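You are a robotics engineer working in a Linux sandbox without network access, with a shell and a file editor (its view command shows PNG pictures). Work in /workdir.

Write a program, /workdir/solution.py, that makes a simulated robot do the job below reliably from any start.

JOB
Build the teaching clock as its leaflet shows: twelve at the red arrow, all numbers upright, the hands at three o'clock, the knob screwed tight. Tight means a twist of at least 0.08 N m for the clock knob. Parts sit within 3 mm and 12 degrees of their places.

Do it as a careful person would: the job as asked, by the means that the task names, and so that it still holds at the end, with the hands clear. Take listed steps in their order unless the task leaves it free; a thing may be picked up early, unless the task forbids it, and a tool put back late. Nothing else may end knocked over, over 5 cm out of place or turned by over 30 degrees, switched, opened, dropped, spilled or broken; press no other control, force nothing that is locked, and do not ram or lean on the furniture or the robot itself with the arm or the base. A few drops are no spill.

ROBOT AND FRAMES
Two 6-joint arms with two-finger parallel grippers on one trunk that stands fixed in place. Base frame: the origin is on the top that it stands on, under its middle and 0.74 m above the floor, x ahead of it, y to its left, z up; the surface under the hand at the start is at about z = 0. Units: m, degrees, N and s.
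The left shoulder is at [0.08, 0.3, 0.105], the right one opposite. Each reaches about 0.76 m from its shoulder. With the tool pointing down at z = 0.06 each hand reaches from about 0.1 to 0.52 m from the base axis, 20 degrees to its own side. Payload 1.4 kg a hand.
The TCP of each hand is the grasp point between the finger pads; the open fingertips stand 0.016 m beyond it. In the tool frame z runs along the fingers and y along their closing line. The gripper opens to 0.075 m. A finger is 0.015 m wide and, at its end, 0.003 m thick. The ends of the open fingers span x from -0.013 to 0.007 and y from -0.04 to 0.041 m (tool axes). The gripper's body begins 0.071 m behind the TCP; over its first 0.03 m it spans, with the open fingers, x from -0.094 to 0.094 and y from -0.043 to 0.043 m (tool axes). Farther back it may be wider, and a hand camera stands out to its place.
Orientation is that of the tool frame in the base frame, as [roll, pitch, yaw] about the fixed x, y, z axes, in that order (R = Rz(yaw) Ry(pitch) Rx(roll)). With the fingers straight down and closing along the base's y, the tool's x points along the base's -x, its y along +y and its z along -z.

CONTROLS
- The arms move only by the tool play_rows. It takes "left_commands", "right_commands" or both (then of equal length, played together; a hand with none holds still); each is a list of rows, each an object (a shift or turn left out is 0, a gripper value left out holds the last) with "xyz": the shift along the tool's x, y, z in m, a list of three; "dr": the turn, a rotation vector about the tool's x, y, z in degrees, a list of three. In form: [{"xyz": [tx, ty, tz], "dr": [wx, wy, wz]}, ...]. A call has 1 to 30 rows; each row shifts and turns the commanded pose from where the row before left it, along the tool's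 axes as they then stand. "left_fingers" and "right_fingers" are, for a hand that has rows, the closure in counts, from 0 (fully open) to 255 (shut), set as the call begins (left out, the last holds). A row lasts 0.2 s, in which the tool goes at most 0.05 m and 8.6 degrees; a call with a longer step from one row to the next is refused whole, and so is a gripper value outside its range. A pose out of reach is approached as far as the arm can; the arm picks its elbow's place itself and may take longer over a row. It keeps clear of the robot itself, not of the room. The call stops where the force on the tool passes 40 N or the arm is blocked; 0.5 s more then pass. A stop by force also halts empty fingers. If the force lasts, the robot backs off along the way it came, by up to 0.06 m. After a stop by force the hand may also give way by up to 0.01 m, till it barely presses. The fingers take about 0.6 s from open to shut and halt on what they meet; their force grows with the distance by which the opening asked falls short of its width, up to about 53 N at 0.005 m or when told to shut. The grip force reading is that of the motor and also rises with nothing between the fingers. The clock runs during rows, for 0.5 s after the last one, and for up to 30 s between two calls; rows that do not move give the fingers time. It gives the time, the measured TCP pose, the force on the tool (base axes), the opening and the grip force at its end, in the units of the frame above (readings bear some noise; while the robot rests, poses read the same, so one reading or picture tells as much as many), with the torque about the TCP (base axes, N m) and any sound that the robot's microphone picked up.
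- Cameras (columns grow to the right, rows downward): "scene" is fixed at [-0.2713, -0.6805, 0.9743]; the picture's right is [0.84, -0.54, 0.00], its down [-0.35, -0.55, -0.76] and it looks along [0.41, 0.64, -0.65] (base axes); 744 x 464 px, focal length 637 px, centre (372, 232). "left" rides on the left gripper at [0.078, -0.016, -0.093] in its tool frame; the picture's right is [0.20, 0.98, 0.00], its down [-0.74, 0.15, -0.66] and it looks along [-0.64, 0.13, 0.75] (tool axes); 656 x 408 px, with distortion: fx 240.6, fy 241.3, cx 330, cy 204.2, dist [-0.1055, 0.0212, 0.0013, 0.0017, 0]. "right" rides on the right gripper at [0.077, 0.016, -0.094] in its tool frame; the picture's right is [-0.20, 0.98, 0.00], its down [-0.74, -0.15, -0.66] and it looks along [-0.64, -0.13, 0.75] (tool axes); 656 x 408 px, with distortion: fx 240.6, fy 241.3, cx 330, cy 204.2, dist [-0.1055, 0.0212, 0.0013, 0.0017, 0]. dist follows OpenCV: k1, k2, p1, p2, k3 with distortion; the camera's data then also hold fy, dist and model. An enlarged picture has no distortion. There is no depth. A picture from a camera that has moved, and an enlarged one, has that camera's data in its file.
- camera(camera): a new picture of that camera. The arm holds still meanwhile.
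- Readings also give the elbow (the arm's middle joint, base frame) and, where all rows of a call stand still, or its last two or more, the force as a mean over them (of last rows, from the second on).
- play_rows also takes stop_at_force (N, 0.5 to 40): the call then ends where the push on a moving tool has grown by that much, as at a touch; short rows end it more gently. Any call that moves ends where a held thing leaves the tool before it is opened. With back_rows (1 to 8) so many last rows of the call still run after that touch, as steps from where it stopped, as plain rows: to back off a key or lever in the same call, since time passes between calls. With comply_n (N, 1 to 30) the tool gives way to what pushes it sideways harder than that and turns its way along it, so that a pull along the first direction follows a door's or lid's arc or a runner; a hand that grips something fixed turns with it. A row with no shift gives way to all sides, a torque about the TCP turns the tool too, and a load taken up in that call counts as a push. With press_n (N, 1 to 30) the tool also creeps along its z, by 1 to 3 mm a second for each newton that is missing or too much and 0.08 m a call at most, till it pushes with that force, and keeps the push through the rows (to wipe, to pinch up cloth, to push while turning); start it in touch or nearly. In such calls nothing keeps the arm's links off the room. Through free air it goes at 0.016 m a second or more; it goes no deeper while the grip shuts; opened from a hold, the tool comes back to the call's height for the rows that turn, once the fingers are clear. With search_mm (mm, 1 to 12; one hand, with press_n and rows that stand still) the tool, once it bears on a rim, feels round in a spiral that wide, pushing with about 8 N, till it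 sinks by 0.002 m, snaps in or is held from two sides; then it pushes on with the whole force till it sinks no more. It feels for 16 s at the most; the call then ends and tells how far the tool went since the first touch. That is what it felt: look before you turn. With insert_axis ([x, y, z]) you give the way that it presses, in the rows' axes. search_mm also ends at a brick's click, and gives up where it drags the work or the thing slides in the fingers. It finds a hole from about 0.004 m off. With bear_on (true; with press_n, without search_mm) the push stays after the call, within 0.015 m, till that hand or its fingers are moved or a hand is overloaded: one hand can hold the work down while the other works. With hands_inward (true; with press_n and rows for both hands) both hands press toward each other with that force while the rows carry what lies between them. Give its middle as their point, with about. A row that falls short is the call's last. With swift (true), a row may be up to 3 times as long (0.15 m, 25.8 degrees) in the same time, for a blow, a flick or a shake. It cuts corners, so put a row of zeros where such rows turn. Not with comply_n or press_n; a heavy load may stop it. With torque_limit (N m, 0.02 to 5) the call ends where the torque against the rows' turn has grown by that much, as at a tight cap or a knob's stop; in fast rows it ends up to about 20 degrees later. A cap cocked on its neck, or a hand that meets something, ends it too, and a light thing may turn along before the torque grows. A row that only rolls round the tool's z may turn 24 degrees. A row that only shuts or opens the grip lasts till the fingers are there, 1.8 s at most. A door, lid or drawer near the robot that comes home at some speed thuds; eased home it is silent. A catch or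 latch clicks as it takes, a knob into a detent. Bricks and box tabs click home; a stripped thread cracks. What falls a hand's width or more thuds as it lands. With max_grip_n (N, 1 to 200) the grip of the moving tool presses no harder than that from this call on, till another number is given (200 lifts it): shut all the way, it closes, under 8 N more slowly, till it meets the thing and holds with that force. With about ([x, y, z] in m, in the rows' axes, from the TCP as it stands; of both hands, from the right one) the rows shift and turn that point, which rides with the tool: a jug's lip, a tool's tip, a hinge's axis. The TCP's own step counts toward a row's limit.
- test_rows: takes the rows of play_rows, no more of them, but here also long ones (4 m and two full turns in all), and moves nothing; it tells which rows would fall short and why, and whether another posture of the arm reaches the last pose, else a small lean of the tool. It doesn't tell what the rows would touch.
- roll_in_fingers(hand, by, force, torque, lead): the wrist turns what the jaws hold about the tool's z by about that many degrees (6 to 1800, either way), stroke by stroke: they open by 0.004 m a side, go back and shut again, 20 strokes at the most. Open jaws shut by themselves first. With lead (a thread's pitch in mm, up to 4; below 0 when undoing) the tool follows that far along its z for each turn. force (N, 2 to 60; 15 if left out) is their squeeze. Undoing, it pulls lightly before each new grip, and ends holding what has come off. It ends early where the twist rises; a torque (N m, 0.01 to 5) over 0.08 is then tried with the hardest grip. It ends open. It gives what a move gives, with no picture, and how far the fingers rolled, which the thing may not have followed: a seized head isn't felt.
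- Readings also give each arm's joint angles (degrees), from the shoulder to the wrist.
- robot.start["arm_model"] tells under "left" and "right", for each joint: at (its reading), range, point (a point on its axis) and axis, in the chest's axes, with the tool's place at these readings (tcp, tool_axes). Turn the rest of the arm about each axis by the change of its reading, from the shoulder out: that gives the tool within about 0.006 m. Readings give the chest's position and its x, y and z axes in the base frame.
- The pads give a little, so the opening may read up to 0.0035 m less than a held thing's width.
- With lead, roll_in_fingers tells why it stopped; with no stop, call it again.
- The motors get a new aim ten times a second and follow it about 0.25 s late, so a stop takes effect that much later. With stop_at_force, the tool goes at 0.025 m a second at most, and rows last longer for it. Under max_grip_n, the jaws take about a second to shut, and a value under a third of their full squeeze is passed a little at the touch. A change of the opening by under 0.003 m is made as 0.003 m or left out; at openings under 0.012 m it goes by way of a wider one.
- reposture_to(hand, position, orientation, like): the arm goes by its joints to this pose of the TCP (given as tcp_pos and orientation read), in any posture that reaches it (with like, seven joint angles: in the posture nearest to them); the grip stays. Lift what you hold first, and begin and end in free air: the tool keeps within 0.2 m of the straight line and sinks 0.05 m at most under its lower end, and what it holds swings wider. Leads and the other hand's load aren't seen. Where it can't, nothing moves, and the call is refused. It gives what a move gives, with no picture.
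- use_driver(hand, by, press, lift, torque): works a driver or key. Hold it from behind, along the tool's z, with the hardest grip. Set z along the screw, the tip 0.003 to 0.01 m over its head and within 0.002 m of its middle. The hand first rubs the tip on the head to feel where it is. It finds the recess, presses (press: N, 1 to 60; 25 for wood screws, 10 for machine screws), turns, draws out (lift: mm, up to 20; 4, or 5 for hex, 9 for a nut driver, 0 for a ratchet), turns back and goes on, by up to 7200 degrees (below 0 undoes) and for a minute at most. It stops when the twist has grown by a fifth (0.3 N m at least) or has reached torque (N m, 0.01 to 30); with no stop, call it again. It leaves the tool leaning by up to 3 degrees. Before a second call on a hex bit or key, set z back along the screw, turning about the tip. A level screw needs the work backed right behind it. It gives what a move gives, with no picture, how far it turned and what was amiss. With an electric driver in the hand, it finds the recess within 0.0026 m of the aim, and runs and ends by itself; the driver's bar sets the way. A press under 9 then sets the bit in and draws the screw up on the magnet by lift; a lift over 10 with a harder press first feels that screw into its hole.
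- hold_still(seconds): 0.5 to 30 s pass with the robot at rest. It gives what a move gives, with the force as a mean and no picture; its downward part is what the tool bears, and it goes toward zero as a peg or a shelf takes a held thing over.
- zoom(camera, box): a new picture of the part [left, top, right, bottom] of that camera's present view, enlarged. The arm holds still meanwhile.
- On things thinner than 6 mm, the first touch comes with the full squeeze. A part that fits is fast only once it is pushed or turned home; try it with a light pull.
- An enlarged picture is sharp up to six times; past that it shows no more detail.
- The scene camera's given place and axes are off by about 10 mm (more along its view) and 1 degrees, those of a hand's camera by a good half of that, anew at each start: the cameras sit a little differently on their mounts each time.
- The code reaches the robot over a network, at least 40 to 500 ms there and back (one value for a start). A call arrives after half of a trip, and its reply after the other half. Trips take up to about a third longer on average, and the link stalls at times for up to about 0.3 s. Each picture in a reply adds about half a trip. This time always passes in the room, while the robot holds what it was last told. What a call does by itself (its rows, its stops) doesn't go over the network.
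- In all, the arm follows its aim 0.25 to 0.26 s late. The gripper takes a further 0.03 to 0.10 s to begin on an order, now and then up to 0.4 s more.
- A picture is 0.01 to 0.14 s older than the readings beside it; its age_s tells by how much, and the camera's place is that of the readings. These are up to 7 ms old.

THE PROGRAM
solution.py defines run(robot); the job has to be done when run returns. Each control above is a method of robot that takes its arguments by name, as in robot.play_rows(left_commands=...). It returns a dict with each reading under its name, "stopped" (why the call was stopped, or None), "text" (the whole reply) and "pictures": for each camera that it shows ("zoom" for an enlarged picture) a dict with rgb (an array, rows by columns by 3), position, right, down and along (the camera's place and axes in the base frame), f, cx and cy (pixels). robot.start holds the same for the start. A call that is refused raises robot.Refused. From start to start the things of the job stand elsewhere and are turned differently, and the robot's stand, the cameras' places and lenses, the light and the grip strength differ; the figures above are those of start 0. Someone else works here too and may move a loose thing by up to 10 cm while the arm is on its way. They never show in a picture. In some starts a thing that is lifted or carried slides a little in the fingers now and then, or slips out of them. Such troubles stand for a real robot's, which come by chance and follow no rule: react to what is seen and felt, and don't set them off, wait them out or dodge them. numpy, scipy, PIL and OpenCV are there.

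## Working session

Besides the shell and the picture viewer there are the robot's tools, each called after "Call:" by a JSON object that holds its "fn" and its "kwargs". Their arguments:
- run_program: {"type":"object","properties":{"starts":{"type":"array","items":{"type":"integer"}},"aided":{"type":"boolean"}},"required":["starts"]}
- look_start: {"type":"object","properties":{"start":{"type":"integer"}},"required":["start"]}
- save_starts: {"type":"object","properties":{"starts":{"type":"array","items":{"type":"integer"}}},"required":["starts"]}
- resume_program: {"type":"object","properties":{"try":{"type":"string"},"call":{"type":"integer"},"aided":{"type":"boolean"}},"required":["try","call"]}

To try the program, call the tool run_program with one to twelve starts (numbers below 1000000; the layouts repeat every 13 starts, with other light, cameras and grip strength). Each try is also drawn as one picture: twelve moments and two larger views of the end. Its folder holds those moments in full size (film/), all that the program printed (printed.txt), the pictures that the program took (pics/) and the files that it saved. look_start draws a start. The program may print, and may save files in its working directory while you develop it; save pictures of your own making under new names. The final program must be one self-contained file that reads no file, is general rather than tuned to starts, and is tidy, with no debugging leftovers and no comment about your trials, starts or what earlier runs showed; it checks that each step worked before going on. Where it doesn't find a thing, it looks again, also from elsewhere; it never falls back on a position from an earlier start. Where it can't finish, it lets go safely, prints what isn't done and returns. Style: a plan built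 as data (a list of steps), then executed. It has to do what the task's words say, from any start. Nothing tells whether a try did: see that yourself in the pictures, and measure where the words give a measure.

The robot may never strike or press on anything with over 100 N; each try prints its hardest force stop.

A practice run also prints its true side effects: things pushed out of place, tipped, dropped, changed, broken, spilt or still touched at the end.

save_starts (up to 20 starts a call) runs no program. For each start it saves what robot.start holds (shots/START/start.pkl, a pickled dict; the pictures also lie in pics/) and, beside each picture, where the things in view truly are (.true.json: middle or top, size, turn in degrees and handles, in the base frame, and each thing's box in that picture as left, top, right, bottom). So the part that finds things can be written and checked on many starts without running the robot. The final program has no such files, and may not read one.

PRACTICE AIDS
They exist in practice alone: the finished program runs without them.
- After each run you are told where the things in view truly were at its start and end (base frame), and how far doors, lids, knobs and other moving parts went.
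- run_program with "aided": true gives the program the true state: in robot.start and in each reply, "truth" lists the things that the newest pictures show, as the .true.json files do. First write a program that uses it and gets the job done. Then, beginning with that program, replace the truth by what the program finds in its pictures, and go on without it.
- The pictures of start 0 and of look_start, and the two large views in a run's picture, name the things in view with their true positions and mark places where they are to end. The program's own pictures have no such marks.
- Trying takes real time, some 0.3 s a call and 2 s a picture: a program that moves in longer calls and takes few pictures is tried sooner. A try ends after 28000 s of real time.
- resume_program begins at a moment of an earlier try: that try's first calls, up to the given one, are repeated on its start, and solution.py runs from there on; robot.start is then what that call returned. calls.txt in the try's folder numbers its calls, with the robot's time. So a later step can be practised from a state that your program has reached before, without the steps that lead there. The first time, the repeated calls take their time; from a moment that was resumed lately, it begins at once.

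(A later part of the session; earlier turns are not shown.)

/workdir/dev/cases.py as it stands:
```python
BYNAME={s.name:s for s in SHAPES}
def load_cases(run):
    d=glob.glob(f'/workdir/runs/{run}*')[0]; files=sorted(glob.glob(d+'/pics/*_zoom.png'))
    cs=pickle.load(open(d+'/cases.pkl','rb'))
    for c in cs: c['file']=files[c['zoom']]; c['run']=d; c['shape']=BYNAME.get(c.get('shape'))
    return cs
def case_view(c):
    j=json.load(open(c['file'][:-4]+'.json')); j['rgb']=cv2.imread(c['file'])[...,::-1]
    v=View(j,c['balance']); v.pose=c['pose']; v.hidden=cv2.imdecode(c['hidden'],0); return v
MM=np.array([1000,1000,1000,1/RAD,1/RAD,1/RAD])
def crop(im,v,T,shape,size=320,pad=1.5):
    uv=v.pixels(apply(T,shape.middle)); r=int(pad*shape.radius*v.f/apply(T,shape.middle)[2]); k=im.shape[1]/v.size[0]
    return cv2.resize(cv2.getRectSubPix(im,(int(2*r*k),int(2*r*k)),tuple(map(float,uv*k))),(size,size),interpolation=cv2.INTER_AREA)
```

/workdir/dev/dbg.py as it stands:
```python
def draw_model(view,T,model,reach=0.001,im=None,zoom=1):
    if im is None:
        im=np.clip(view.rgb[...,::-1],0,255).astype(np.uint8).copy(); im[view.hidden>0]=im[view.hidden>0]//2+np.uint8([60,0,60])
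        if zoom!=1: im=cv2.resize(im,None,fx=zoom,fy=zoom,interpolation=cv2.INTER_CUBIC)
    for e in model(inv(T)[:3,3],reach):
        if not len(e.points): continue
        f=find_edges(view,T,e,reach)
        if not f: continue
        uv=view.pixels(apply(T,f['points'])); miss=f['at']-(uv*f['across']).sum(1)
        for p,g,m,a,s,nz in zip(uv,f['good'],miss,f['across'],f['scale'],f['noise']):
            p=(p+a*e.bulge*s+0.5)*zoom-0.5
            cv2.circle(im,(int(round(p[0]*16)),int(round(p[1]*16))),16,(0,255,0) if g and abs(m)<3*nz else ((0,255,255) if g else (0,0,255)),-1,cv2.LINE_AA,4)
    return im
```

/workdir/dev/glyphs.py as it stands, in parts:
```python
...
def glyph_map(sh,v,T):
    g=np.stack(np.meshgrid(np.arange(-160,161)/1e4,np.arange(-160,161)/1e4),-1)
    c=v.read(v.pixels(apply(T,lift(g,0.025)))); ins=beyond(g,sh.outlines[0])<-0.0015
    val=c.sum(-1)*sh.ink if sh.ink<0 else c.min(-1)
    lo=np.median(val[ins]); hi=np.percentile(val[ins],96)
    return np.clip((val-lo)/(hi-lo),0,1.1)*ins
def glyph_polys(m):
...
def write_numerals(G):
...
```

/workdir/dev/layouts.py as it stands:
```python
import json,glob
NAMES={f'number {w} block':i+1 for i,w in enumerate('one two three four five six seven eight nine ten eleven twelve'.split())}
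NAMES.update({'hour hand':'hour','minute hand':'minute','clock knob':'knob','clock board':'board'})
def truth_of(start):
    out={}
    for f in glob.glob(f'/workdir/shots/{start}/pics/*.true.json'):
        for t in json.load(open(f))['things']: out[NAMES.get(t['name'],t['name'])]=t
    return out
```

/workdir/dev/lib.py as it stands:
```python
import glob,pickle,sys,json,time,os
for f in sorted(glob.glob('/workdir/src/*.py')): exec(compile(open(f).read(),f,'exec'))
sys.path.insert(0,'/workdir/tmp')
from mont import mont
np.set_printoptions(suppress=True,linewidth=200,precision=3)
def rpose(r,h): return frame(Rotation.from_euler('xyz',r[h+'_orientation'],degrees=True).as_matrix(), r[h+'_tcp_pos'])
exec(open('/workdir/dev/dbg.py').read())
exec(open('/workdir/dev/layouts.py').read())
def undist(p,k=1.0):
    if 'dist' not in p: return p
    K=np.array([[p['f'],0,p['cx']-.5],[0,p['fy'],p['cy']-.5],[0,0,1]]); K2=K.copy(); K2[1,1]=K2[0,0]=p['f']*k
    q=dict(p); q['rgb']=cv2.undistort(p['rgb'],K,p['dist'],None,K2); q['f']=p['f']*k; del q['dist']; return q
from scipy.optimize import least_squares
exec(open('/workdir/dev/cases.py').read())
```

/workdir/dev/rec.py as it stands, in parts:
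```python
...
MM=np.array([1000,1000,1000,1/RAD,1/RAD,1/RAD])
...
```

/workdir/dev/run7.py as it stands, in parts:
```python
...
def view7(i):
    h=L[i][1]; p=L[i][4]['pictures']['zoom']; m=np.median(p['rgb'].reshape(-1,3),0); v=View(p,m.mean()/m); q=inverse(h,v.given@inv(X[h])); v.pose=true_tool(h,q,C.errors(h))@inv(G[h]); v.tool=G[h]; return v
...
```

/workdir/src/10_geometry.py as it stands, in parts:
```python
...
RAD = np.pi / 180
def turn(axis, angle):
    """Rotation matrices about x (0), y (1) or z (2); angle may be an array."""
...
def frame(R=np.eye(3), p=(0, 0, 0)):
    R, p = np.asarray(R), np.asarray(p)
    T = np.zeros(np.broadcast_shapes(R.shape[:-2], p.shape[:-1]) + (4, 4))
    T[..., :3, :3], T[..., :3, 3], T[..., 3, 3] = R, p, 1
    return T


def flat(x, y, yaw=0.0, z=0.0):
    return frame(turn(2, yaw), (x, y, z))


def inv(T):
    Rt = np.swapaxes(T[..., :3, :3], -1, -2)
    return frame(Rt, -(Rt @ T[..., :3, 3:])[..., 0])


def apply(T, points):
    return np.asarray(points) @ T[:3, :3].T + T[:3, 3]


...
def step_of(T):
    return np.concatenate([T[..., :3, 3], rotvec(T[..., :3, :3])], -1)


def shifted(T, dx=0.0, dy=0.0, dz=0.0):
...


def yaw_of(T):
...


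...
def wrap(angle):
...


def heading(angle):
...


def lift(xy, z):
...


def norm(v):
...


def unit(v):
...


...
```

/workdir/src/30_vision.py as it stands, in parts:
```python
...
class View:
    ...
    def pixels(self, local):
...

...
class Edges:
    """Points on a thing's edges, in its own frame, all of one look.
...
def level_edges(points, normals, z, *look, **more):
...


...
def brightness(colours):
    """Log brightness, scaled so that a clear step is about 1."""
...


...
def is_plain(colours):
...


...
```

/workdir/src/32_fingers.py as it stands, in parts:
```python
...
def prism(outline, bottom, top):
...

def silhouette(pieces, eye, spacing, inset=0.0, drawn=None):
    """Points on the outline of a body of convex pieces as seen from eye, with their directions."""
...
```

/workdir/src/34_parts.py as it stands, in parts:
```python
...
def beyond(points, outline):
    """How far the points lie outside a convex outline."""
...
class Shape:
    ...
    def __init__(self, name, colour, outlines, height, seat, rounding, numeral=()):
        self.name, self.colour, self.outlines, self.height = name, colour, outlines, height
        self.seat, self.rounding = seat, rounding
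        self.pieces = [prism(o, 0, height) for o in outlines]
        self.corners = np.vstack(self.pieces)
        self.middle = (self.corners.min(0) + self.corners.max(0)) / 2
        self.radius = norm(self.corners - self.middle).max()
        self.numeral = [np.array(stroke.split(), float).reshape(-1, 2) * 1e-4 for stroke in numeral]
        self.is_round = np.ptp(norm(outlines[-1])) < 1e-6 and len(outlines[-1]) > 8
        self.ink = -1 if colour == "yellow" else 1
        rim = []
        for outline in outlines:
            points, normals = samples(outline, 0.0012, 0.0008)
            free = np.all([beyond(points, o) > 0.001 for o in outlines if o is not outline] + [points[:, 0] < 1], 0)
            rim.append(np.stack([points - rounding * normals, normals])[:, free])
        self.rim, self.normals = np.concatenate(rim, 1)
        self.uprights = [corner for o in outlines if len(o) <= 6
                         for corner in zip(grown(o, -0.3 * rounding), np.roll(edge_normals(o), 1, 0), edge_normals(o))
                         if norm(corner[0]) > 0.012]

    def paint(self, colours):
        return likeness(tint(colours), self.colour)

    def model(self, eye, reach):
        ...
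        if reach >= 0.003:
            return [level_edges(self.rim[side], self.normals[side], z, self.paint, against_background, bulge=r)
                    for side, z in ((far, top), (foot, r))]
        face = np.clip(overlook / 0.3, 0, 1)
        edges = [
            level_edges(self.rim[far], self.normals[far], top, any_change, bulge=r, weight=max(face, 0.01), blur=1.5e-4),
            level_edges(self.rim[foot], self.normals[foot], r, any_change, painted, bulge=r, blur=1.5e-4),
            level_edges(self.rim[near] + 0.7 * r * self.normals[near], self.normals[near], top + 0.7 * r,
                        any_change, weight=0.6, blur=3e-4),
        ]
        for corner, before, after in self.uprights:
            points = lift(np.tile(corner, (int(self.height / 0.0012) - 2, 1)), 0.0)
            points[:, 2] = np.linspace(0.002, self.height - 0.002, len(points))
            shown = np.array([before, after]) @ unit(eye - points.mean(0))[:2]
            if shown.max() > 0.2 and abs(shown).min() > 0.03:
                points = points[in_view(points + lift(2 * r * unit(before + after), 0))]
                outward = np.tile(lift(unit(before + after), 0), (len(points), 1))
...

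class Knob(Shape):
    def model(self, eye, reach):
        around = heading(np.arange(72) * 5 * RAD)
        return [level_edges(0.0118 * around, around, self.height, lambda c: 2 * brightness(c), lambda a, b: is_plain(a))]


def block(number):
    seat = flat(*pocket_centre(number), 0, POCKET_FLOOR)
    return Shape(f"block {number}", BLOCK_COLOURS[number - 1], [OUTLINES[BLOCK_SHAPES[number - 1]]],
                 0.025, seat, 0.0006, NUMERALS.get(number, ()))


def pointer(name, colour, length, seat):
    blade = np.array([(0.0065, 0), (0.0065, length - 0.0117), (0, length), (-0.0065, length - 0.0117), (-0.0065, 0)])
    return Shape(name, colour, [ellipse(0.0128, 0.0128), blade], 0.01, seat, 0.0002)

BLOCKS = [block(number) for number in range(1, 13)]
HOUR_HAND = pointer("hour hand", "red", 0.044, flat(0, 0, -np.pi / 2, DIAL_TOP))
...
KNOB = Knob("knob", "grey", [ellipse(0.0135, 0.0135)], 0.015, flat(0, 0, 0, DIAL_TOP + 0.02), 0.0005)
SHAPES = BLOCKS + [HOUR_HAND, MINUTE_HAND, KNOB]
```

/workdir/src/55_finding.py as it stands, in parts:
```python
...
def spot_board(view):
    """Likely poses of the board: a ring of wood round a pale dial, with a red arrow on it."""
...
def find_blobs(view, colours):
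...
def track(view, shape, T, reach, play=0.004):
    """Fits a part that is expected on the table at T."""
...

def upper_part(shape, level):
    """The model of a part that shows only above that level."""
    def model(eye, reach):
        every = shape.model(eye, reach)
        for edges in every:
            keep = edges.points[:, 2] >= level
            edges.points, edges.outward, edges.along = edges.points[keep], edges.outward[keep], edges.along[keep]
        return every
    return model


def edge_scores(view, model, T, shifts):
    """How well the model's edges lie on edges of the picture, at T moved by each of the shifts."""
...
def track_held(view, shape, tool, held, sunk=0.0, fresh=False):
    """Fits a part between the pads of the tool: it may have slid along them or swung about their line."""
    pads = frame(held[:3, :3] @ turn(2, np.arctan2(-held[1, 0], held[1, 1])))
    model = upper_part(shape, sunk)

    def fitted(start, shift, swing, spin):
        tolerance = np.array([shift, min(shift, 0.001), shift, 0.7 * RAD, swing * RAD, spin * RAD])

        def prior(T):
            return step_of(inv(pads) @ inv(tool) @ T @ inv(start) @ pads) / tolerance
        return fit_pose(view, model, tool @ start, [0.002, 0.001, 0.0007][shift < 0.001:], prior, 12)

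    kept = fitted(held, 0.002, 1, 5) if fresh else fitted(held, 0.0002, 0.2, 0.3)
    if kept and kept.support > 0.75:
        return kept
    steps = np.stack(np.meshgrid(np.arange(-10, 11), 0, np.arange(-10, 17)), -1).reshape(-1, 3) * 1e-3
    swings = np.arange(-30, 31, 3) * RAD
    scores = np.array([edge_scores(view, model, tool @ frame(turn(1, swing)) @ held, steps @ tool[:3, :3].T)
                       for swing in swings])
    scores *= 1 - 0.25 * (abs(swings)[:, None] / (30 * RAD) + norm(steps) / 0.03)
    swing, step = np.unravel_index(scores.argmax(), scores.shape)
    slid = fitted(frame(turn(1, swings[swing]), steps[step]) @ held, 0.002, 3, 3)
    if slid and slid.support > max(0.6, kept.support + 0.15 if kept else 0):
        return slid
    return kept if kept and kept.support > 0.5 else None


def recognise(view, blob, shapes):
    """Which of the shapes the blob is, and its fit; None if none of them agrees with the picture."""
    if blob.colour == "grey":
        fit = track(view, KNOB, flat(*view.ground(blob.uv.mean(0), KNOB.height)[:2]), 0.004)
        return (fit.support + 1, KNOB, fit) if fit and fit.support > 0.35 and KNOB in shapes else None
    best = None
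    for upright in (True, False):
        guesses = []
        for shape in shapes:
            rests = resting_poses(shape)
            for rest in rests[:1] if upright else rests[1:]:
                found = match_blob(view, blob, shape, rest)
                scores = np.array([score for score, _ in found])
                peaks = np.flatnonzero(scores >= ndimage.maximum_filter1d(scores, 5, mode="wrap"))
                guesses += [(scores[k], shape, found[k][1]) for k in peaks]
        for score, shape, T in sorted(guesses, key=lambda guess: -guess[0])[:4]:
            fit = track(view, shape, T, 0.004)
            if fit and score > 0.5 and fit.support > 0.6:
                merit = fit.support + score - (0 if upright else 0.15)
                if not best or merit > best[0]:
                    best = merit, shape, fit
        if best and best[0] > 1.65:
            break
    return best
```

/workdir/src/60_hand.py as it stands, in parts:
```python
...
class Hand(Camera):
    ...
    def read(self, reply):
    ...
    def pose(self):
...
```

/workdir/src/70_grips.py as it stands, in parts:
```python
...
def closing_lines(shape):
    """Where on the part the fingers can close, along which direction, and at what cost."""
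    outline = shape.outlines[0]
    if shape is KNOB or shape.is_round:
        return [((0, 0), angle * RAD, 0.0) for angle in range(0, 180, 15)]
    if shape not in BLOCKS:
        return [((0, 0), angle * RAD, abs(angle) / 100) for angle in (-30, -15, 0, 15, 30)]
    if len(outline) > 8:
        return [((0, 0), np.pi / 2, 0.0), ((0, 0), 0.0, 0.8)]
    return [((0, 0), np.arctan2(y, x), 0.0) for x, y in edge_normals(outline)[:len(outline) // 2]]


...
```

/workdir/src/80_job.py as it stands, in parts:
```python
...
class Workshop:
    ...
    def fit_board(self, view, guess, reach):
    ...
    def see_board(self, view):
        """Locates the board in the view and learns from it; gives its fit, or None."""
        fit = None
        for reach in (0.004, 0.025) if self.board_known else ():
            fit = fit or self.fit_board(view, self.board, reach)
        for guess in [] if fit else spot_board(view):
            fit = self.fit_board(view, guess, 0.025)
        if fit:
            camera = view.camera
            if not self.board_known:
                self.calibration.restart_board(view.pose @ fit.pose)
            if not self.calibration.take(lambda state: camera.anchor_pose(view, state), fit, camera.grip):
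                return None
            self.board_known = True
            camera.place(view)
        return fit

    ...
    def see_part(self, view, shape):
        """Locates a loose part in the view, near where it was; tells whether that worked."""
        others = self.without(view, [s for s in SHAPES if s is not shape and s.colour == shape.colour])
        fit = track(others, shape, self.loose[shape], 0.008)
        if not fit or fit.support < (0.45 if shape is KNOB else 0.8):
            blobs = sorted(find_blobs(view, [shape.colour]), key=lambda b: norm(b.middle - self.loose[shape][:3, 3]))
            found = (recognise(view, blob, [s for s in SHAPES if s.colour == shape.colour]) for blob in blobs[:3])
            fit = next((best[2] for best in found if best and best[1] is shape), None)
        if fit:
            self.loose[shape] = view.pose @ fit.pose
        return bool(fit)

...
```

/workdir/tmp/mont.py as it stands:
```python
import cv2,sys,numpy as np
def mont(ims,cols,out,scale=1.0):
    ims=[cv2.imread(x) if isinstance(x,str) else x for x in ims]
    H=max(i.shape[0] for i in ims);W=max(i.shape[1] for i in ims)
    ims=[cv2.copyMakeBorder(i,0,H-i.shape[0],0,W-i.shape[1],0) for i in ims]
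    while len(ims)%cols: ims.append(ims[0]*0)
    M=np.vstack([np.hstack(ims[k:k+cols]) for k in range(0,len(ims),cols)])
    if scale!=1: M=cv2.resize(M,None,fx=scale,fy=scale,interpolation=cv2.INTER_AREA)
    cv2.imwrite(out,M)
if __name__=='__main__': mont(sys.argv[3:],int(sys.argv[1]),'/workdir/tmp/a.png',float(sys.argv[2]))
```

```bash
cd /workdir; grep -E "PART|SEATED|sight_seat|STOP|TEXT|TROUBLE" runs/010_start3/trace.txt | cut -c1-150 | sed "s/{'name.*//" ; cat dev/glyphs.py; cat > tmp/t3.py <<'E'
exec(open('/workdir/dev/lib.py').read())
np.set_printoptions(precision=1)
ims=[]
for c in load_cases('010_start3'):
    if c['shape'] is HOUR_HAND:
        s=c['shape']; v=case_view(c)
        if c['kind']=='load':
            f=track_held(v,s,c['tool'],c['held'],c['sunk'],c['fresh']); T=f.pose if f else c['tool']@c['held']
        else: f=track(v,s,c['T'],0.008); T=f.pose
        print(c['n'],f and f.support)
        ims.append(crop(draw_model(v,T,s.model,zoom=3),v,T,c['shape'],600,1.1))
mont(ims,2,'tmp/a.png')
E
python tmp/t3.py
```

```text
[30] PART block 1 2.95 left 27.14 -28.0
[40] sight_seat [-1.8  1.8 32.2  0.2  0.3  0.2] F [ 4.4 -1.2  0.4]
[42] sight_seat [-1.1 -0.7 15.1 -0.1  0.4  0.1] F [0.6 0.  1.4]
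[44] sight_seat [-0.8  0.3  0.9 -1.8 -0.8  0.8] F [1.8 0.4 4.8]
[47] SEATED block 1 [-0.1 -0.4 -1.1  0.2 -0.1  0.6] 
[47] PART block 2 0.82 left 33.0 -10.0
[58] sight_seat [-3.1 -2.4 35.5 -0.1 -0.   0.3] F [ 0.3 -0.5  2.5]
[60] sight_seat [-0.6  0.3 13.8 -0.3 -0.  -0.1] F [0.1 0.2 1.7]
[62] sight_seat [-0.1  0.6 -1.  -0.  -0.1 -0. ] F [ 0.3 -0.8  0.5]
[65] SEATED block 2 [-0.4  0.2 -1.5  0.8 -0.  -3.2] 
[65] PART block 3 0.82 left 29.0 -10.0
[75] sight_seat [ 0.4  2.5 36.7  0.   0.3  0.2] F [-1.5  1.   0.9]
[77] sight_seat [-0.   1.6 12.4  0.1  0.2  0.1] F [ 3.9 -2.6  0.6]
[79] sight_seat [0.2 0.2 0.9 0.3 0.  0.1] F [ 3.4 -2.9  5.3]
[82] SEATED block 3 [-0.9 -0.6 -0.1  0.   0.3 -0.8] 
[82] PART block 4 0.82 left 36.0 -10.0
[92] sight_seat [ 0.8  1.5 37.1 -0.3 -0.3 -0.3] F [-0.9  1.1  0.1]
[94] sight_seat [ 1.2  2.  15.3 -0.3 -0.2  0. ] F [-0.3  0.3  1.3]
[96] sight_seat [ 1.1  0.3  0.2  0.3 -0.3  0. ] F [-0.5 -0.1  1.8]
[99] SEATED block 4 [-0.4 -0.9 -1.2 -0.9 -0.5 -1.1] 
[99] PART block 5 0.95 left 31.18 -10.0
[109] sight_seat [ 0.2 -0.2 37.8 -0.1 -0.5  0.2] F [-3.4  5.2 -1.1]
[111] sight_seat [ 0.1 -0.2 13.7 -0.3  0.2  0. ] F [ 1.9 -3.3  0.3]
[113] sight_seat [ 1.3  0.1 -0.7  0.  -0.2  0.1] F [ 1.9 -3.1  3.9]
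[116] SEATED block 5 [ 0.6  0.8 -1.   1.5 -0.2  0. ] 
[116] PART block 6 1.69 left 39.0 -10.0
[127] sight_seat [ 0.2 -3.  36.1 -0.6  0.   0.2] F [ 0.9 -2.7  0.8]
[129] sight_seat [ 0.6 -0.3 14.2 -0.5 -0.   0.3] F [-0.7 -0.2  1.1]
[131] sight_seat [-0.3 -0.6  0.2 -0.5  0.2  0.4] F [0.6 0.2 0.9]
[134] SEATED block 6 [-0.4 -0.  -0.4 -0.1  0.6 -2.5] 
[134] PART block 7 0.82 left 33.0 -10.0
[144] sight_seat [ 2.9  1.6 35.8  0.2  0.2  0.3] F [-2.7  1.7 -1.9]
[146] sight_seat [ 1.   1.3 13.8  0.1  0.1  0.1] F [-0.4 -1.3  1.7]
[148] sight_seat [ 0.8  1.3 -1.1  0.1  0.1  0. ] F [-1.  -0.2  0.4]
[151] SEATED block 7 [-0.1  0.2 -1.3  0.6  0.3 -0.1] 
[151] PART block 8 0.82 left 27.14 -10.0
[161] sight_seat [-1.  -0.8 35.9 -0.2 -0.1 -0. ] F [ 3.7 -1.8  1.3]
[163] sight_seat [-1.1 -0.  14.4  0.1 -0.2  0. ] F [-0.6  0.7  1.5]
[165] sight_seat [ 0.3  1.  -1.1 -0.5 -0.6  0.3] F [-1.6  0.6  1.1]
[168] SEATED block 8 [-0.3 -0.2 -0.7  0.1  0.1  0.3] 
[168] PART block 9 0.82 left 24.0 -10.0
[178] sight_seat [ 3.1  0.4 34.4 -0.4 -0.4 -0. ] F [-2.7  1.2  0.4]
[180] sight_seat [ 1.7  0.9 15.2 -0.2 -0.4  0. ] F [ 3.3 -0.7  1.1]
[182] sight_seat [ 0.5  0.9  0.1  0.   0.2 -0. ] F [-0.5  0.   1. ]
[185] SEATED block 9 [ 0.7 -0.2 -0.8  0.3 -0.3 -0.3] 
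[185] PART block 10 2.4 left 31.18 -28.0
[195] sight_seat [-0.4 -0.3 37.  -0.4 -0.2 -0.5] F [ 3.3 -2.5  1.5]
[197] sight_seat [-0.7 -0.  13.3 -0.2  0.   0.2] F [ 3.7 -1.   0.9]
[199] sight_seat [ 0.6 -0.2 -0.4  0.1  0.1  0.2] F [-3.4  1.9  5. ]
[202] SEATED block 10 [ 0.7 -0.1 -1.4 -0.9 -1.1  1.3] 
[202] PART block 11 0.82 left 27.0 -10.0
[212] sight_seat [ 0.2 -0.8 36.3 -0.2 -0.3  0.2] F [-2.5  0.2  0.6]
[214] sight_seat [-0.3  0.5 13.3  0.1 -0.1  0.1] F [ 2.  -0.6  0.1]
[216] sight_seat [ 0.9 -0.4 -1.2 -0.  -0.1  0. ] F [2.9 0.4 1.8]
[219] SEATED block 11 [-0.1 -0.7 -0.9 -0.5  0.6  1. ] 
[219] PART block 12 0.82 left 29.0 -10.0
[230] sight_seat [ 1.4 -2.5 34.6 -0.   0.1  0. ] F [ 1.4 -1.5  1.2]
[232] sight_seat [ 1.9 -1.5 14.3  0.   0.1 -0.1] F [-0.4 -0.8  2.1]
[234] sight_seat [ 0.5 -0.2 -0.3  0.2 -0.  -0.2] F [-0.6 -0.5  3. ]
[237] SEATED block 12 [-0.5 -1.  -1.  -0.9  0.  -1. ] 
[237] PART hour hand 3.8 left 25.6 -10.0
[240] TEXT left hand out of reach, approached as far as the arm can: row 2 (row 2: the arm would meet the robot's body; short by 0.005 m and 0.0 degre
[249] TROUBLE the hour hand is not seen in the fingers
    w.pick(h,s,g); r=w.insert(h); say('SEATED',s.name,r is not None and step_of(r)*MM,REC.truth[s]); break
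    now = self.sight_seat(hand)
  File "solution.py", line 1795, in sight_seat
import textwrap
def glyph_map(sh,v,T):
    g=np.stack(np.meshgrid(np.arange(-160,161)/1e4,np.arange(-160,161)/1e4),-1)
    c=v.read(v.pixels(apply(T,lift(g,0.025)))); ins=beyond(g,sh.outlines[0])<-0.0015
    val=c.sum(-1)*sh.ink if sh.ink<0 else c.min(-1)
    lo=np.median(val[ins]); hi=np.percentile(val[ins],96)
    return np.clip((val-lo)/(hi-lo),0,1.1)*ins
def glyph_polys(m):
    big=cv2.resize(cv2.GaussianBlur(m.astype(np.float32),(0,0),0.7),None,fx=4,fy=4,interpolation=cv2.INTER_LINEAR)
    cs,hi=cv2.findContours((big>0.5).astype(np.uint8),cv2.RETR_CCOMP,cv2.CHAIN_APPROX_NONE); out=[]
    for c,h in zip(cs,hi[0]):
        if cv2.contourArea(c)<16*150: continue
        p=cv2.approxPolyDP(c,8,True)[:,0].astype(float); p=(p+0.5)/4-0.5-160
        a=(p[:,0]*np.roll(p[:,1],-1)-p[:,1]*np.roll(p[:,0],-1)).sum()
        if (a>0)!=(h[3]<0): p=p[::-1]
        # refit every side to the contour so that the polygon is not shrunk on curves
        full=(c[:,0]+0.5)/4-0.5-160; n=edge_normals(p); off=[]
        for k in range(len(p)):
            a,b=p[k],p[(k+1)%len(p)]; t=(full-a)@(b-a)/((b-a)@(b-a)); d=(full-a)@n[k]; s=(t>0.1)&(t<0.9)&(abs(d)<3)
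            off.append(d[s].mean()+0.1 if s.any() else 0)
        off=np.array(off); q=[]
        for k in range(len(p)):
            A=np.array([n[k-1],n[k]]); q.append(p[k]+np.linalg.solve(A.T@A+0.05*np.eye(2),A.T@np.array([off[k-1],off[k]])))
        out.append(np.round(q).astype(int))
    return out
def write_numerals(G):
    s='\n\n# Outlines of the printed numbers: x y x y ... in tenths of a millimetre.\nNUMERALS = {\n'
    for n in sorted(G):
        s+=f'    {n}: [\n'
        for p in G[n]:
            ls=textwrap.wrap(' '.join(map(str,np.ravel(p))),100)
            s+='\n'.join(f'        "{l}{" " if k<len(ls)-1 else ""}"' for k,l in enumerate(ls))+',\n'
        s+='    ],\n'
    open('/workdir/src/21_numerals.py','w').write(s+'}\n')
239 0.9562363238512035
243 0.8652482269503545
246 0.5200000000000001
249 None
```

View /workdir/tmp/a.png

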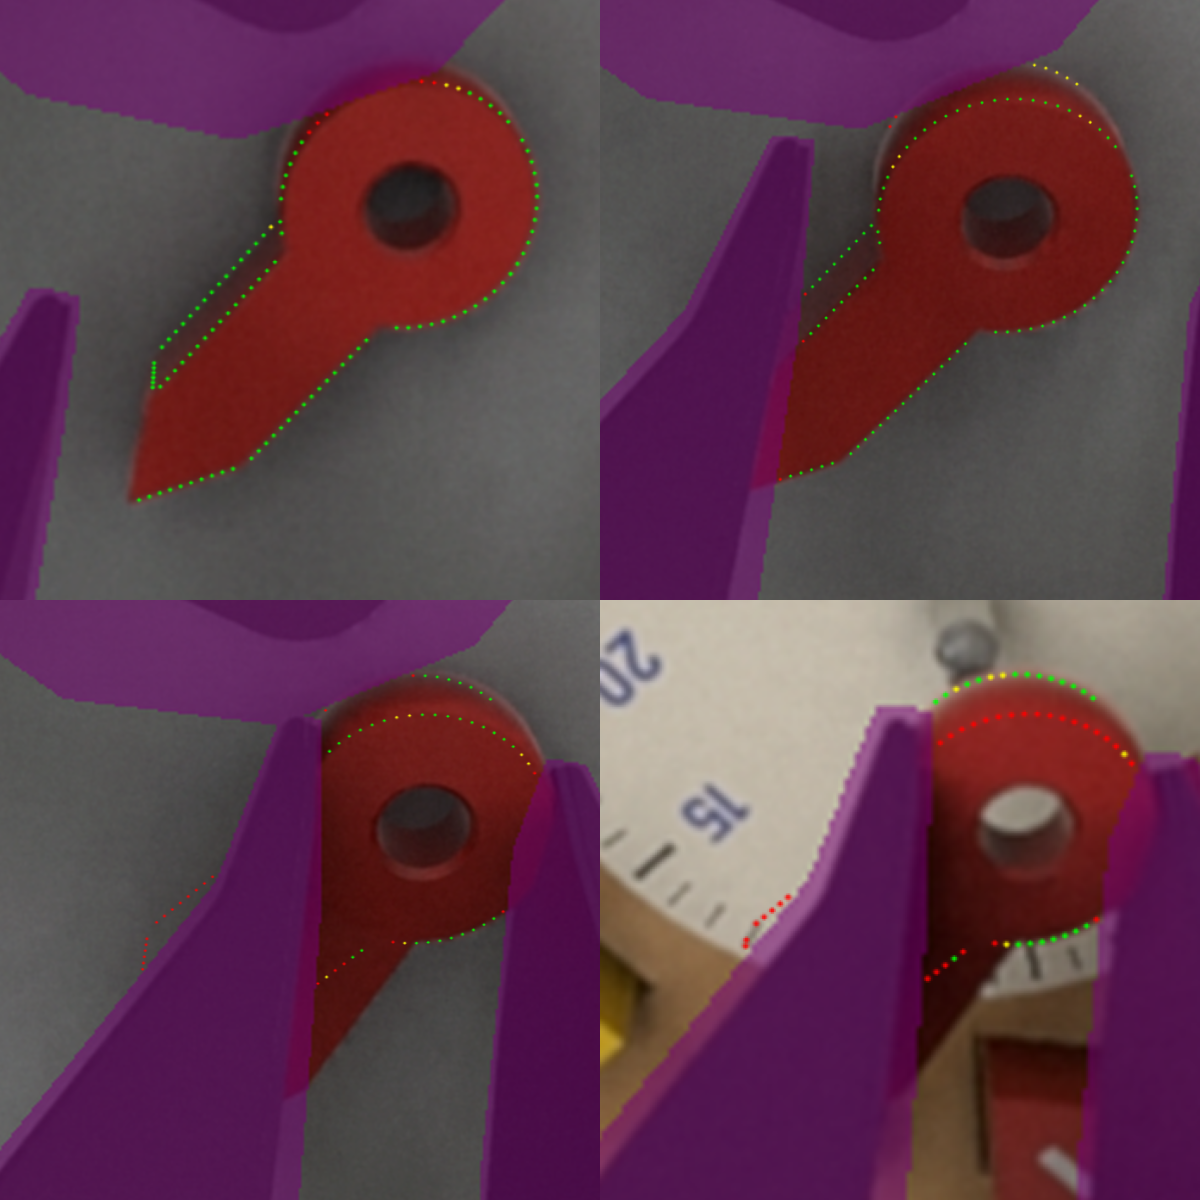

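```bash
cd /workdir; cat > tmp/t4.py <<'E'
exec(open('/workdir/dev/lib.py').read()); exec(open('/workdir/dev/glyphs.py').read())
G=pickle.load(open('tmp/glyphs.pkl','rb')); print(G.keys())
ims=[]
for n,yaw in ((7,18),(8,-173)):
  s=BLOCKS[n-1]; ms=[]
  for c in load_cases('010_start3'):
    if c['shape'] is s and c['kind']=='part':
        v=case_view(c); T0=c['T']; T0=flat(T0[0,3],T0[1,3],yaw*RAD)
        f=track(v,s,T0,0.008); W=v.pose@f.pose; print(n,f.support,step_of(W)*MM)
        T=f.pose
        if n==7: T=T@flat(0,0,(yaw-0.3)*RAD-yaw_of(W))
        ms.append(glyph_map(s,v,T))
  ims+=[np.uint8(np.clip(m,0,1)*255)[::-1] for m in ms]; G[n]=glyph_polys(ms[-1]); im=np.zeros((321,321),np.uint8); cv2.fillPoly(im,[np.int32(p+160) for p in G[n]],255); ims.append(im[::-1]); print([ (p.min(0),p.max(0)) for p in G[n]])
mont([np.dstack([i]*3) for i in ims],3,'tmp/a.png'); pickle.dump(G,open('tmp/glyphs2.pkl','wb')); write_numerals(G)
E
python tmp/t4.py
```

```text
dict_keys([1, 2, 3, 4, 5, 6, 9, 10, 11, 12])
7 0.9578313253012047 [452.878 526.479   1.896   0.703  -0.299  31.151]
7 0.9879518072289157 [451.504 528.505   2.125   0.081   0.079  18.321]
[(array([-48, -70]), array([50, 92]))]
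8 1.0 [ 312.695  -60.46    -2.232   -0.602   -0.463 -173.705]
8 1.0 [ 312.363  -60.726   -1.271   -0.594   -0.871 -173.546]
[(array([-47, -65]), array([47, 93])), (array([-15,  29]), array([15, 65])), (array([-15, -38]), array([16,  7]))]
```

View /workdir/tmp/a.png

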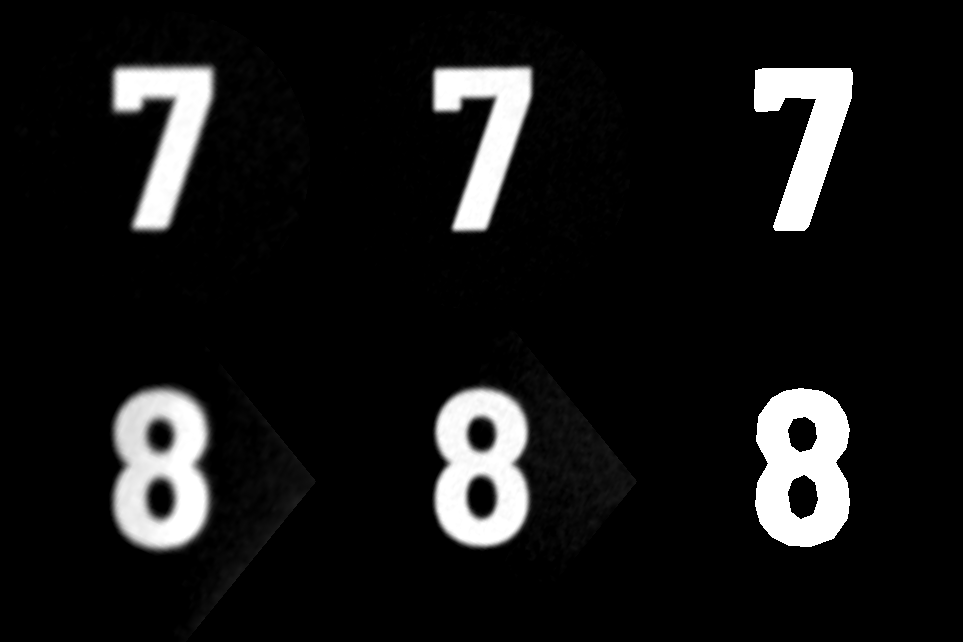

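```bash
cd /workdir; cat > tmp/t4.py <<'E'
exec(open('/workdir/dev/lib.py').read()); exec(open('/workdir/dev/run7.py').read())
ims=[]
for i in (24,25,26):
    v=view7(i); b=find_blobs(v,['grey']); print([(x.middle,x.area) for x in b]); r=recognise(v,b[0],SHAPES) if b else None; print(r and r[0])
    f=r[2] if r else track(v,KNOB,flat(0.3,0.56),0.012)
    im=np.uint8(np.clip(v.rgb[...,::-1],0,255)); im=cv2.resize(im,None,fx=3,fy=3,interpolation=cv2.INTER_CUBIC)
    ims.append(crop(im,v,f.pose,KNOB,500,1.2)); print(step_of(v.pose@f.pose)*MM, inv(f.pose)[:3,3])
    g=np.stack(np.meshgrid(np.arange(-250,250)/1.4e4,np.arange(-250,250)/1.4e4),-1)
    ims.append(np.uint8(np.clip(v.read(v.pixels(apply(f.pose,lift(g,0.015)))),0,255))[...,::-1])
mont(ims[::2]+ims[1::2],3,'tmp/a.png')
E
python tmp/t4.py
```

```text
[(array([0.296, 0.562, 0.012]), np.float64(0.0005092580822039778))]
None
[298.058 560.938   0.138  -0.048   0.014  -3.953] [-0.005 -0.041  0.162]
[(array([0.296, 0.562, 0.012]), np.float64(0.0004451756008276086))]
1.6388888888888888
[296.686 562.367   0.06   -0.28    0.054  -1.617] [ 0.06  -0.074  0.156]
[(array([0.297, 0.562, 0.012]), np.float64(0.0004987018782789006))]
1.7638888888888888
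[298.096 562.03   -0.05    0.036  -0.252   2.438] [-0.06   0.006  0.158]
```

View /workdir/tmp/a.png

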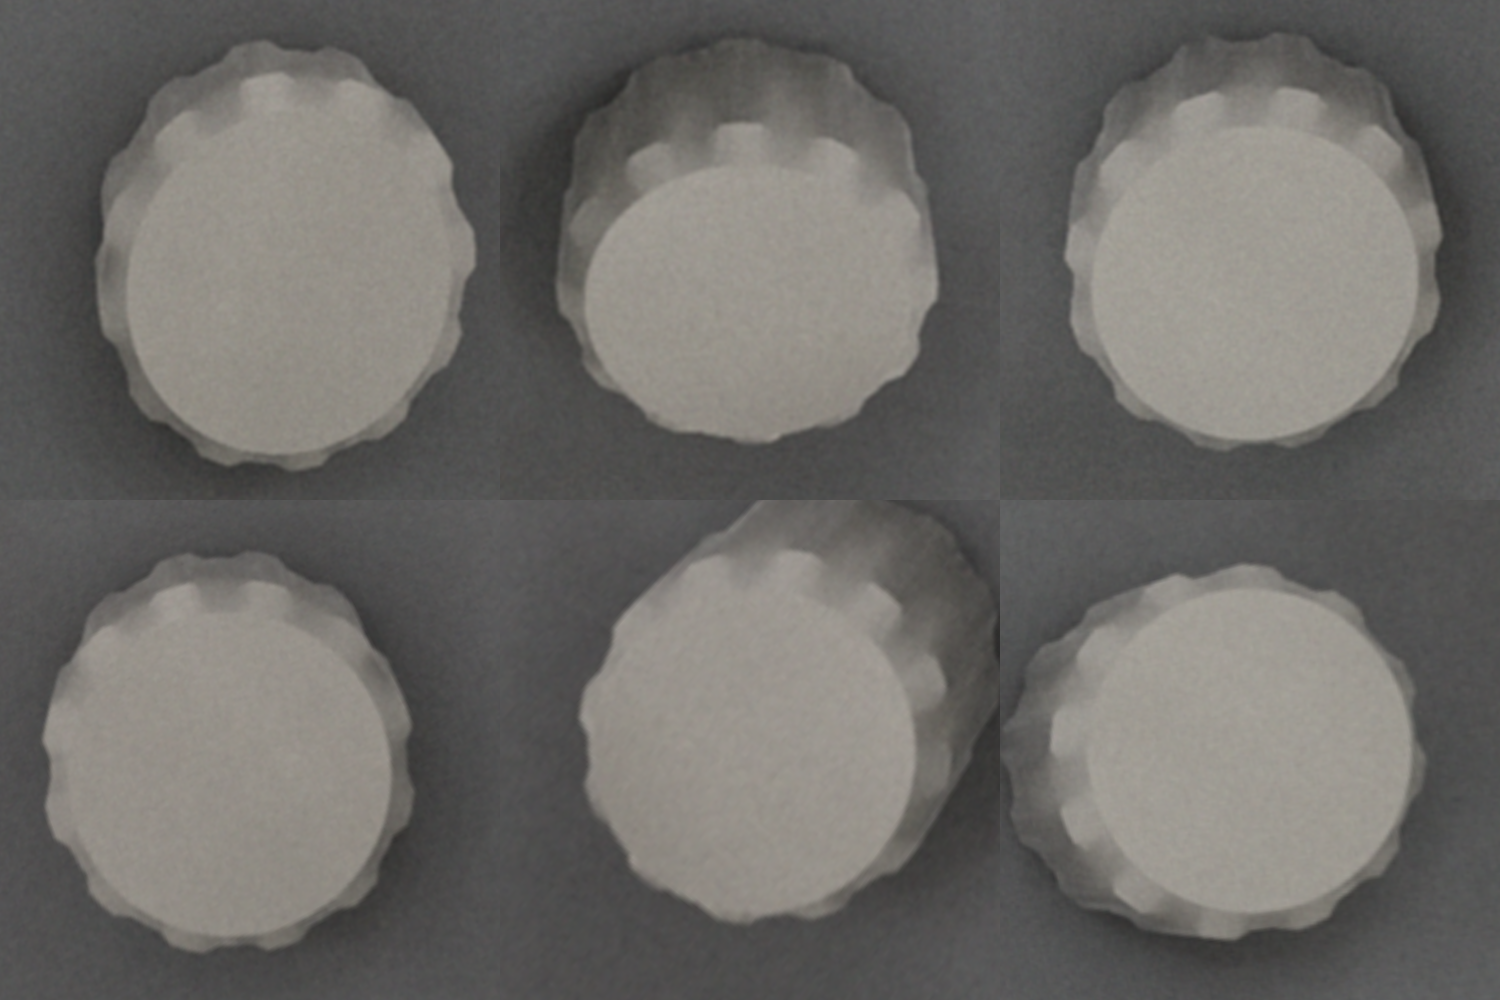

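```bash
cd /workdir; python - <<'E'
p='src/34_parts.py'; s=open(p).read()
a=s.index('class Knob('); b=s.index('def block(')
s=s[:a]+'''class Knob(Shape):
    """Pale and fluted, with a flat disc on top."""

    def model(self, eye, reach):
        around, top = heading(np.arange(48) * 7.5 * RAD), 0.0117
        body = np.vstack([prism(0.0131 * around, 0, 0.0128), lift(top * around, self.height)])
        outline = silhouette([body], eye, 0.0012)
        if reach >= 0.003:
            return [Edges(*outline, lambda c: 2 * brightness(c), lambda a, b: is_plain(a))]
        near = around[around @ unit(eye)[:2] > -0.2]
        return [Edges(*outline, any_change, lambda a, b: is_plain(a), blur=2.5e-4),
                level_edges(top * near, near, self.height, lambda c: 3 * brightness(c), weight=0.5, blur=1.5e-4)]


'''+s[b:]
s=s.replace("any_change, weight=0.6, blur=3e-4)","any_change, weight=0.6 if self.numeral else 0.25, blur=3e-4)")
s=s.replace('''        self.ink = -1''','''        self.symmetry = 1 if not numeral else 24 if self.is_round else self.turns_that_fit(outlines[0])
        self.ink = -1''')
s=s.replace('''    def paint(self''','''    @staticmethod
    def turns_that_fit(outline):
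        return max(n for n in (1, 2, 4, 6) if beyond(outline @ turn(2, 2 * np.pi / n)[:2, :2], outline).max() < 1e-4)

    def paint(self''')
open(p,'w').write(s)

p='src/55_finding.py'; s=open(p).read()
a=s.index('    swings = np.arange(-30'); b=s.index('    if slid and slid.support')
s=s[:a]+'''    angles = np.arange(-30, 31, 3) * RAD
    starts = [frame(turn(1, angle)) @ held for angle in angles]
    if spins:
        starts += [held @ flat(0, 0, angle) for angle in angles]
    scores = np.array([edge_scores(view, model, tool @ start, steps @ tool[:3, :3].T) for start in starts])
    scores *= 1 - 0.25 * (np.resize(abs(angles), len(starts))[:, None] / (30 * RAD) + norm(steps) / 0.03)
    start, step = np.unravel_index(scores.argmax(), scores.shape)
    slid = fitted(shifted(starts[start], *steps[step]), 0.002, 3, 3)
'''+s[b:]
s=s.replace('''    model = upper_part(shape, sunk)

    def fitted''','''    model = upper_part(shape, sunk)
    spins = shape is not KNOB and (shape.is_round or shape not in BLOCKS)

    def fitted''')
s=s.replace('''def upper_part(''','''def best_turn(view, shape, fit):
    """Of the turns in which a block's outline looks the same, the one that its number agrees with."""
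    T = view.pose @ fit.pose
    turned = [track(view, shape, T @ flat(0, 0, 2 * np.pi * k / shape.symmetry), 0.002) for k in range(1, shape.symmetry)]
    return max([fit] + [other for other in turned if other], key=lambda found: found.support)


def upper_part(''')
s=s.replace("if fit and fit.support > 0.35 and KNOB in shapes","if fit and fit.support > 0.6 and KNOB in shapes")
open(p,'w').write(s)

p='src/70_grips.py'; s=open(p).read()
s=s.replace("abs(angle) / 100) for angle in (-30, -15, 0, 15, 30)]","abs(angle) / 40) for angle in (-15, -8, 0, 8, 15)]"); open(p,'w').write(s)

p='src/80_job.py'; s=open(p).read()
s=s.replace('''        fit = None
        for reach in (0.004, 0.025) if self.board_known else ():
            fit = fit or self.fit_board(view, self.board, reach)
        for guess in [] if fit else spot_board(view):
            fit = self.fit_board(view, guess, 0.025)
''','''        fit = self.fit_board(view, self.board, 0.004) if self.board_known else None
        if not fit:
            guesses = spot_board(view) + [self.board] * self.board_known
            fits = [self.fit_board(view, guess, 0.025) for guess in guesses]
            fits = [self.fit_board(view, view.pose @ rough.pose @ flat(0, 0, hours * np.pi / 6), 0.002)
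                    for rough in fits if rough for hours in range(12)]
            fit = max(filter(None, fits), key=lambda found: found.support, default=None)
''')
s=s.replace('''        if not fit or fit.support < (0.45 if shape is KNOB else 0.8):
''','''        fit = fit and best_turn(others, shape, fit)
        if not fit or fit.support < (0.6 if shape is KNOB else 0.8):
''')
open(p,'w').write(s)
E
cat > tmp/t4.py <<'E'
exec(open('/workdir/dev/lib.py').read()); exec(open('/workdir/dev/run7.py').read())
np.set_printoptions(precision=1)
print([s.symmetry for s in SHAPES])
ims=[]
for i in (24,25,26):
    v=view7(i); b=find_blobs(v,['grey']); r=recognise(v,b[0],SHAPES) if b else None; print(r and r[0])
    f=r[2] if r else track(v,KNOB,flat(0.3,0.56),0.012)
    ims.append(crop(draw_model(v,f.pose,KNOB.model,zoom=3),v,f.pose,KNOB,500,1.2)); print(step_of(v.pose@f.pose)*MM)
for c in load_cases('010_start3'):
    s=c['shape']
    if s is HOUR_HAND and c['kind']=='load':
        v=case_view(c); f=track_held(v,s,c['tool'],c['held'],c['sunk'],True); print(f and f.support); T=f.pose if f else c['tool']@c['held']
        ims.append(crop(draw_model(v,T,s.model,zoom=3),v,T,c['shape'],500,1.1))
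    if c['kind']=='part':
        v=case_view(c); f=track(v,s,c['T'],0.008); T=v.pose@f.pose
        al=[track(v,s,T@flat(0,0,2*np.pi*k/s.symmetry),0.002) for k in range(1,s.symmetry)]
        print(s.name,round(f.support,2),np.round(sorted([a.support for a in al if a and abs(wrap(yaw_of(v.pose@a.pose)-yaw_of(T)))>0.1])[-2:],2).tolist(), step_of(T)*MM)
mont(ims,3,'tmp/a.png')
E
python tmp/t4.py
```

```text
[2, 24, 4, 2, 6, 2, 24, 2, 2, 6, 2, 4, 1, 1, 1]
1.9174311926605505
[296.4 562.2   2.3  -0.   -0.1   3.6]
1.9074074074074074
[297.6 561.5   2.1   0.1  -0.1   4. ]
1.976525821596244
[297.3 562.    2.1  -0.    0.    0.2]
block 1 0.97 [0.81] [ 346.7 -169.7    0.8    0.3    0.4   32.3]
block 1 0.94 [0.88] [ 343.9 -170.8    2.1    0.2    0.8   32. ]
block 2 0.93 [0.96, 0.97] [494.3 382.6   0.    0.3  -0.3  67.6]
block 2 0.97 [0.87, 0.88] [493.9 382.5   0.3   0.3  -0.5  58.9]
block 3 0.98 [0.84, 0.84] [ 136.3 -128.9   -0.2   -0.3    0.2 -118.1]
block 3 0.92 [0.82, 0.83] [ 136.2 -128.4   -0.1    0.3    0.3 -117.8]
block 4 0.89 [0.87] [390.5 373.8  -0.9   0.    0.2 -76.1]
block 4 0.9 [0.89] [390.2 374.9  -1.3  -0.1  -0.2 -75.7]
block 5 0.97 [0.78, 0.81] [ 99.5 185.3  -1.9   0.2   0.6  49.1]
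block 5 0.99 [0.82, 0.84] [ 99.5 185.1  -2.    0.5   0.9  48.7]
block 6 0.92 [0.82] [96.6 50.1 -0.5  0.3  0.4 68.8]
block 6 0.96 [0.84] [96.4 50.5 -0.7  0.4  0.8 68.8]
block 7 0.96 [0.85, 0.86] [452.9 526.5   1.9   0.5   0.1  17.3]
block 7 0.96 [0.85, 0.86] [451.5 528.6   2.2   0.9  -0.3  17.4]
block 8 1.0 [0.86] [ 312.7  -60.4   -2.2   -0.6   -0.6 -173.7]
block 8 1.0 [0.87] [ 312.3  -60.7   -1.2   -0.9   -1.  -173.6]
block 9 0.96 [0.81] [247.8 423.2  -0.3  -0.1   0.2 -53.7]
block 9 0.97 [0.82] [247.4 423.9   0.1  -0.5   0.5 -53.4]
block 10 0.88 [0.79, 0.79] [ 430.4 -114.6   -0.1    0.9   -0.3  178.6]
block 10 0.86 [0.8, 0.81] [ 428.1 -115.4    0.5    1.4   -0.8  178.9]
block 11 0.98 [0.8] [296.4 493.2  -0.5   0.4   0.2  -3.7]
block 11 0.98 [0.8] [295.8 493.5   0.1   0.4   0.5  -3.9]
block 12 0.44 [0.44, 0.45] [244.5 615.9   1.1  -0.1  -0.2  97.8]
block 12 1.0 [0.79, 0.81] [234.6 615.7   1.3   0.1  -0.4  98.6]
hour hand 0.97 [] [  90.9  411.3    0.7    0.2   -0.1 -104.8]
hour hand 0.86 [] [  91.1  412.    -0.7    0.5   -0.1 -105. ]
0.8851351351351351
0.5748502994011976
```

View /workdir/tmp/a.png

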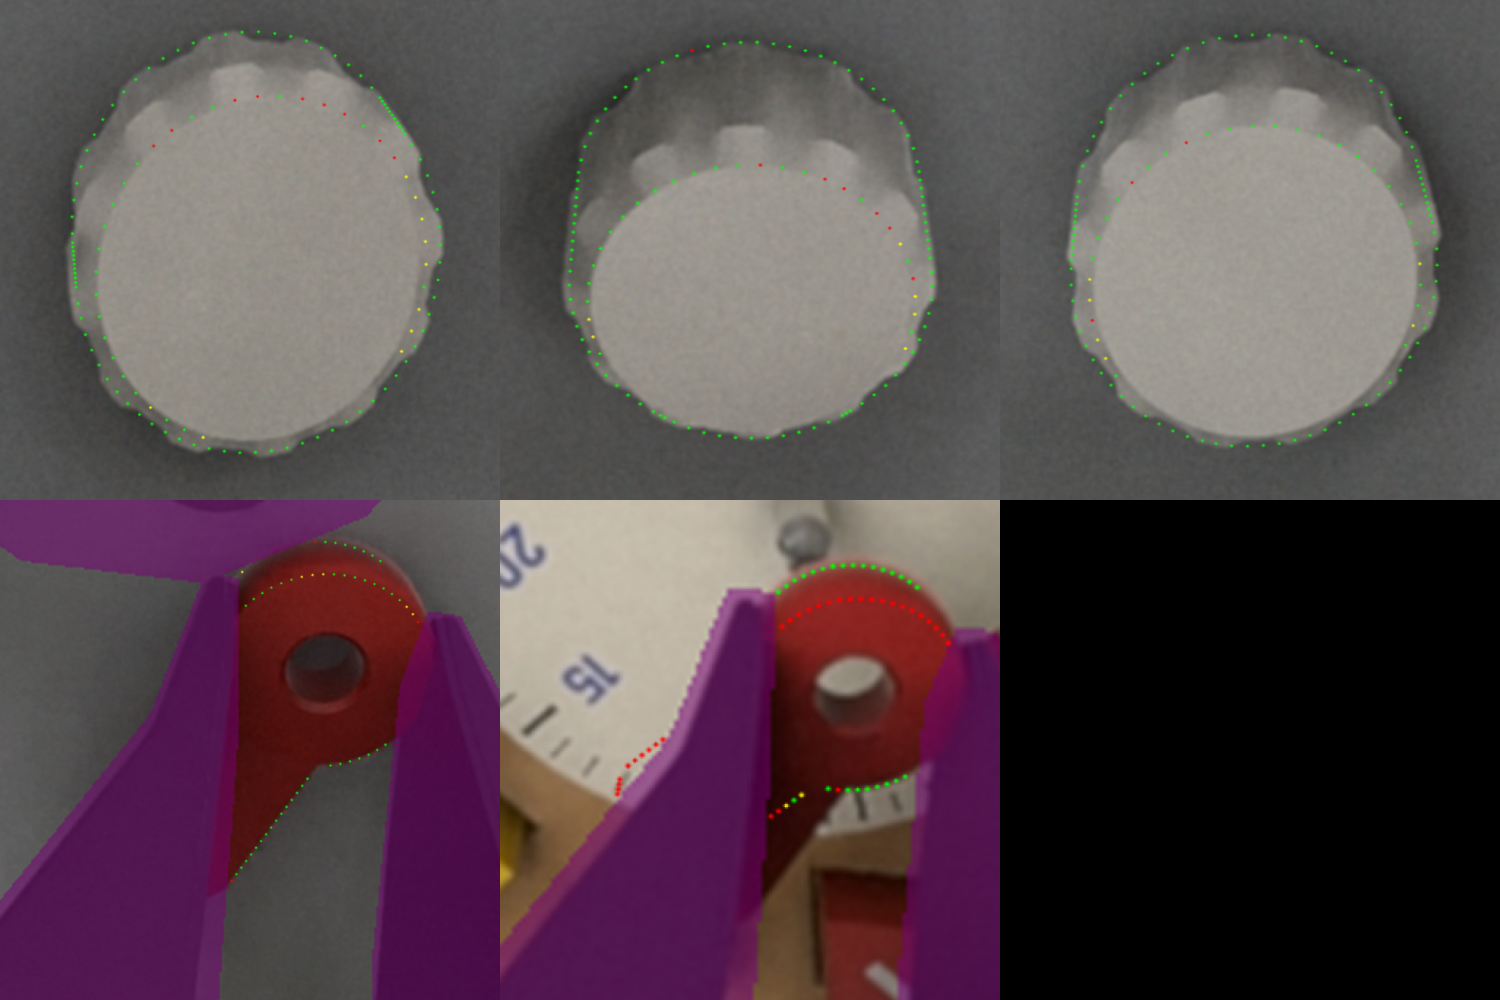

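```bash
cd /workdir; cat > tmp/t4.py <<'E'
exec(open('/workdir/dev/lib.py').read())
np.set_printoptions(precision=1)
ims={}
for c in load_cases('010_start3'):
    s=c['shape']
    if c['kind']=='part' and s in BLOCKS:
        v=case_view(c); f=track(v,s,c['T'],0.008); f=best_turn(v,s,f)
        ims[s]=crop(draw_model(v,f.pose,s.model,zoom=3),v,f.pose,s,400,1.05)
mont(list(ims.values()),4,'tmp/a.png')
E
python tmp/t4.py
```

```text
(no output)
```

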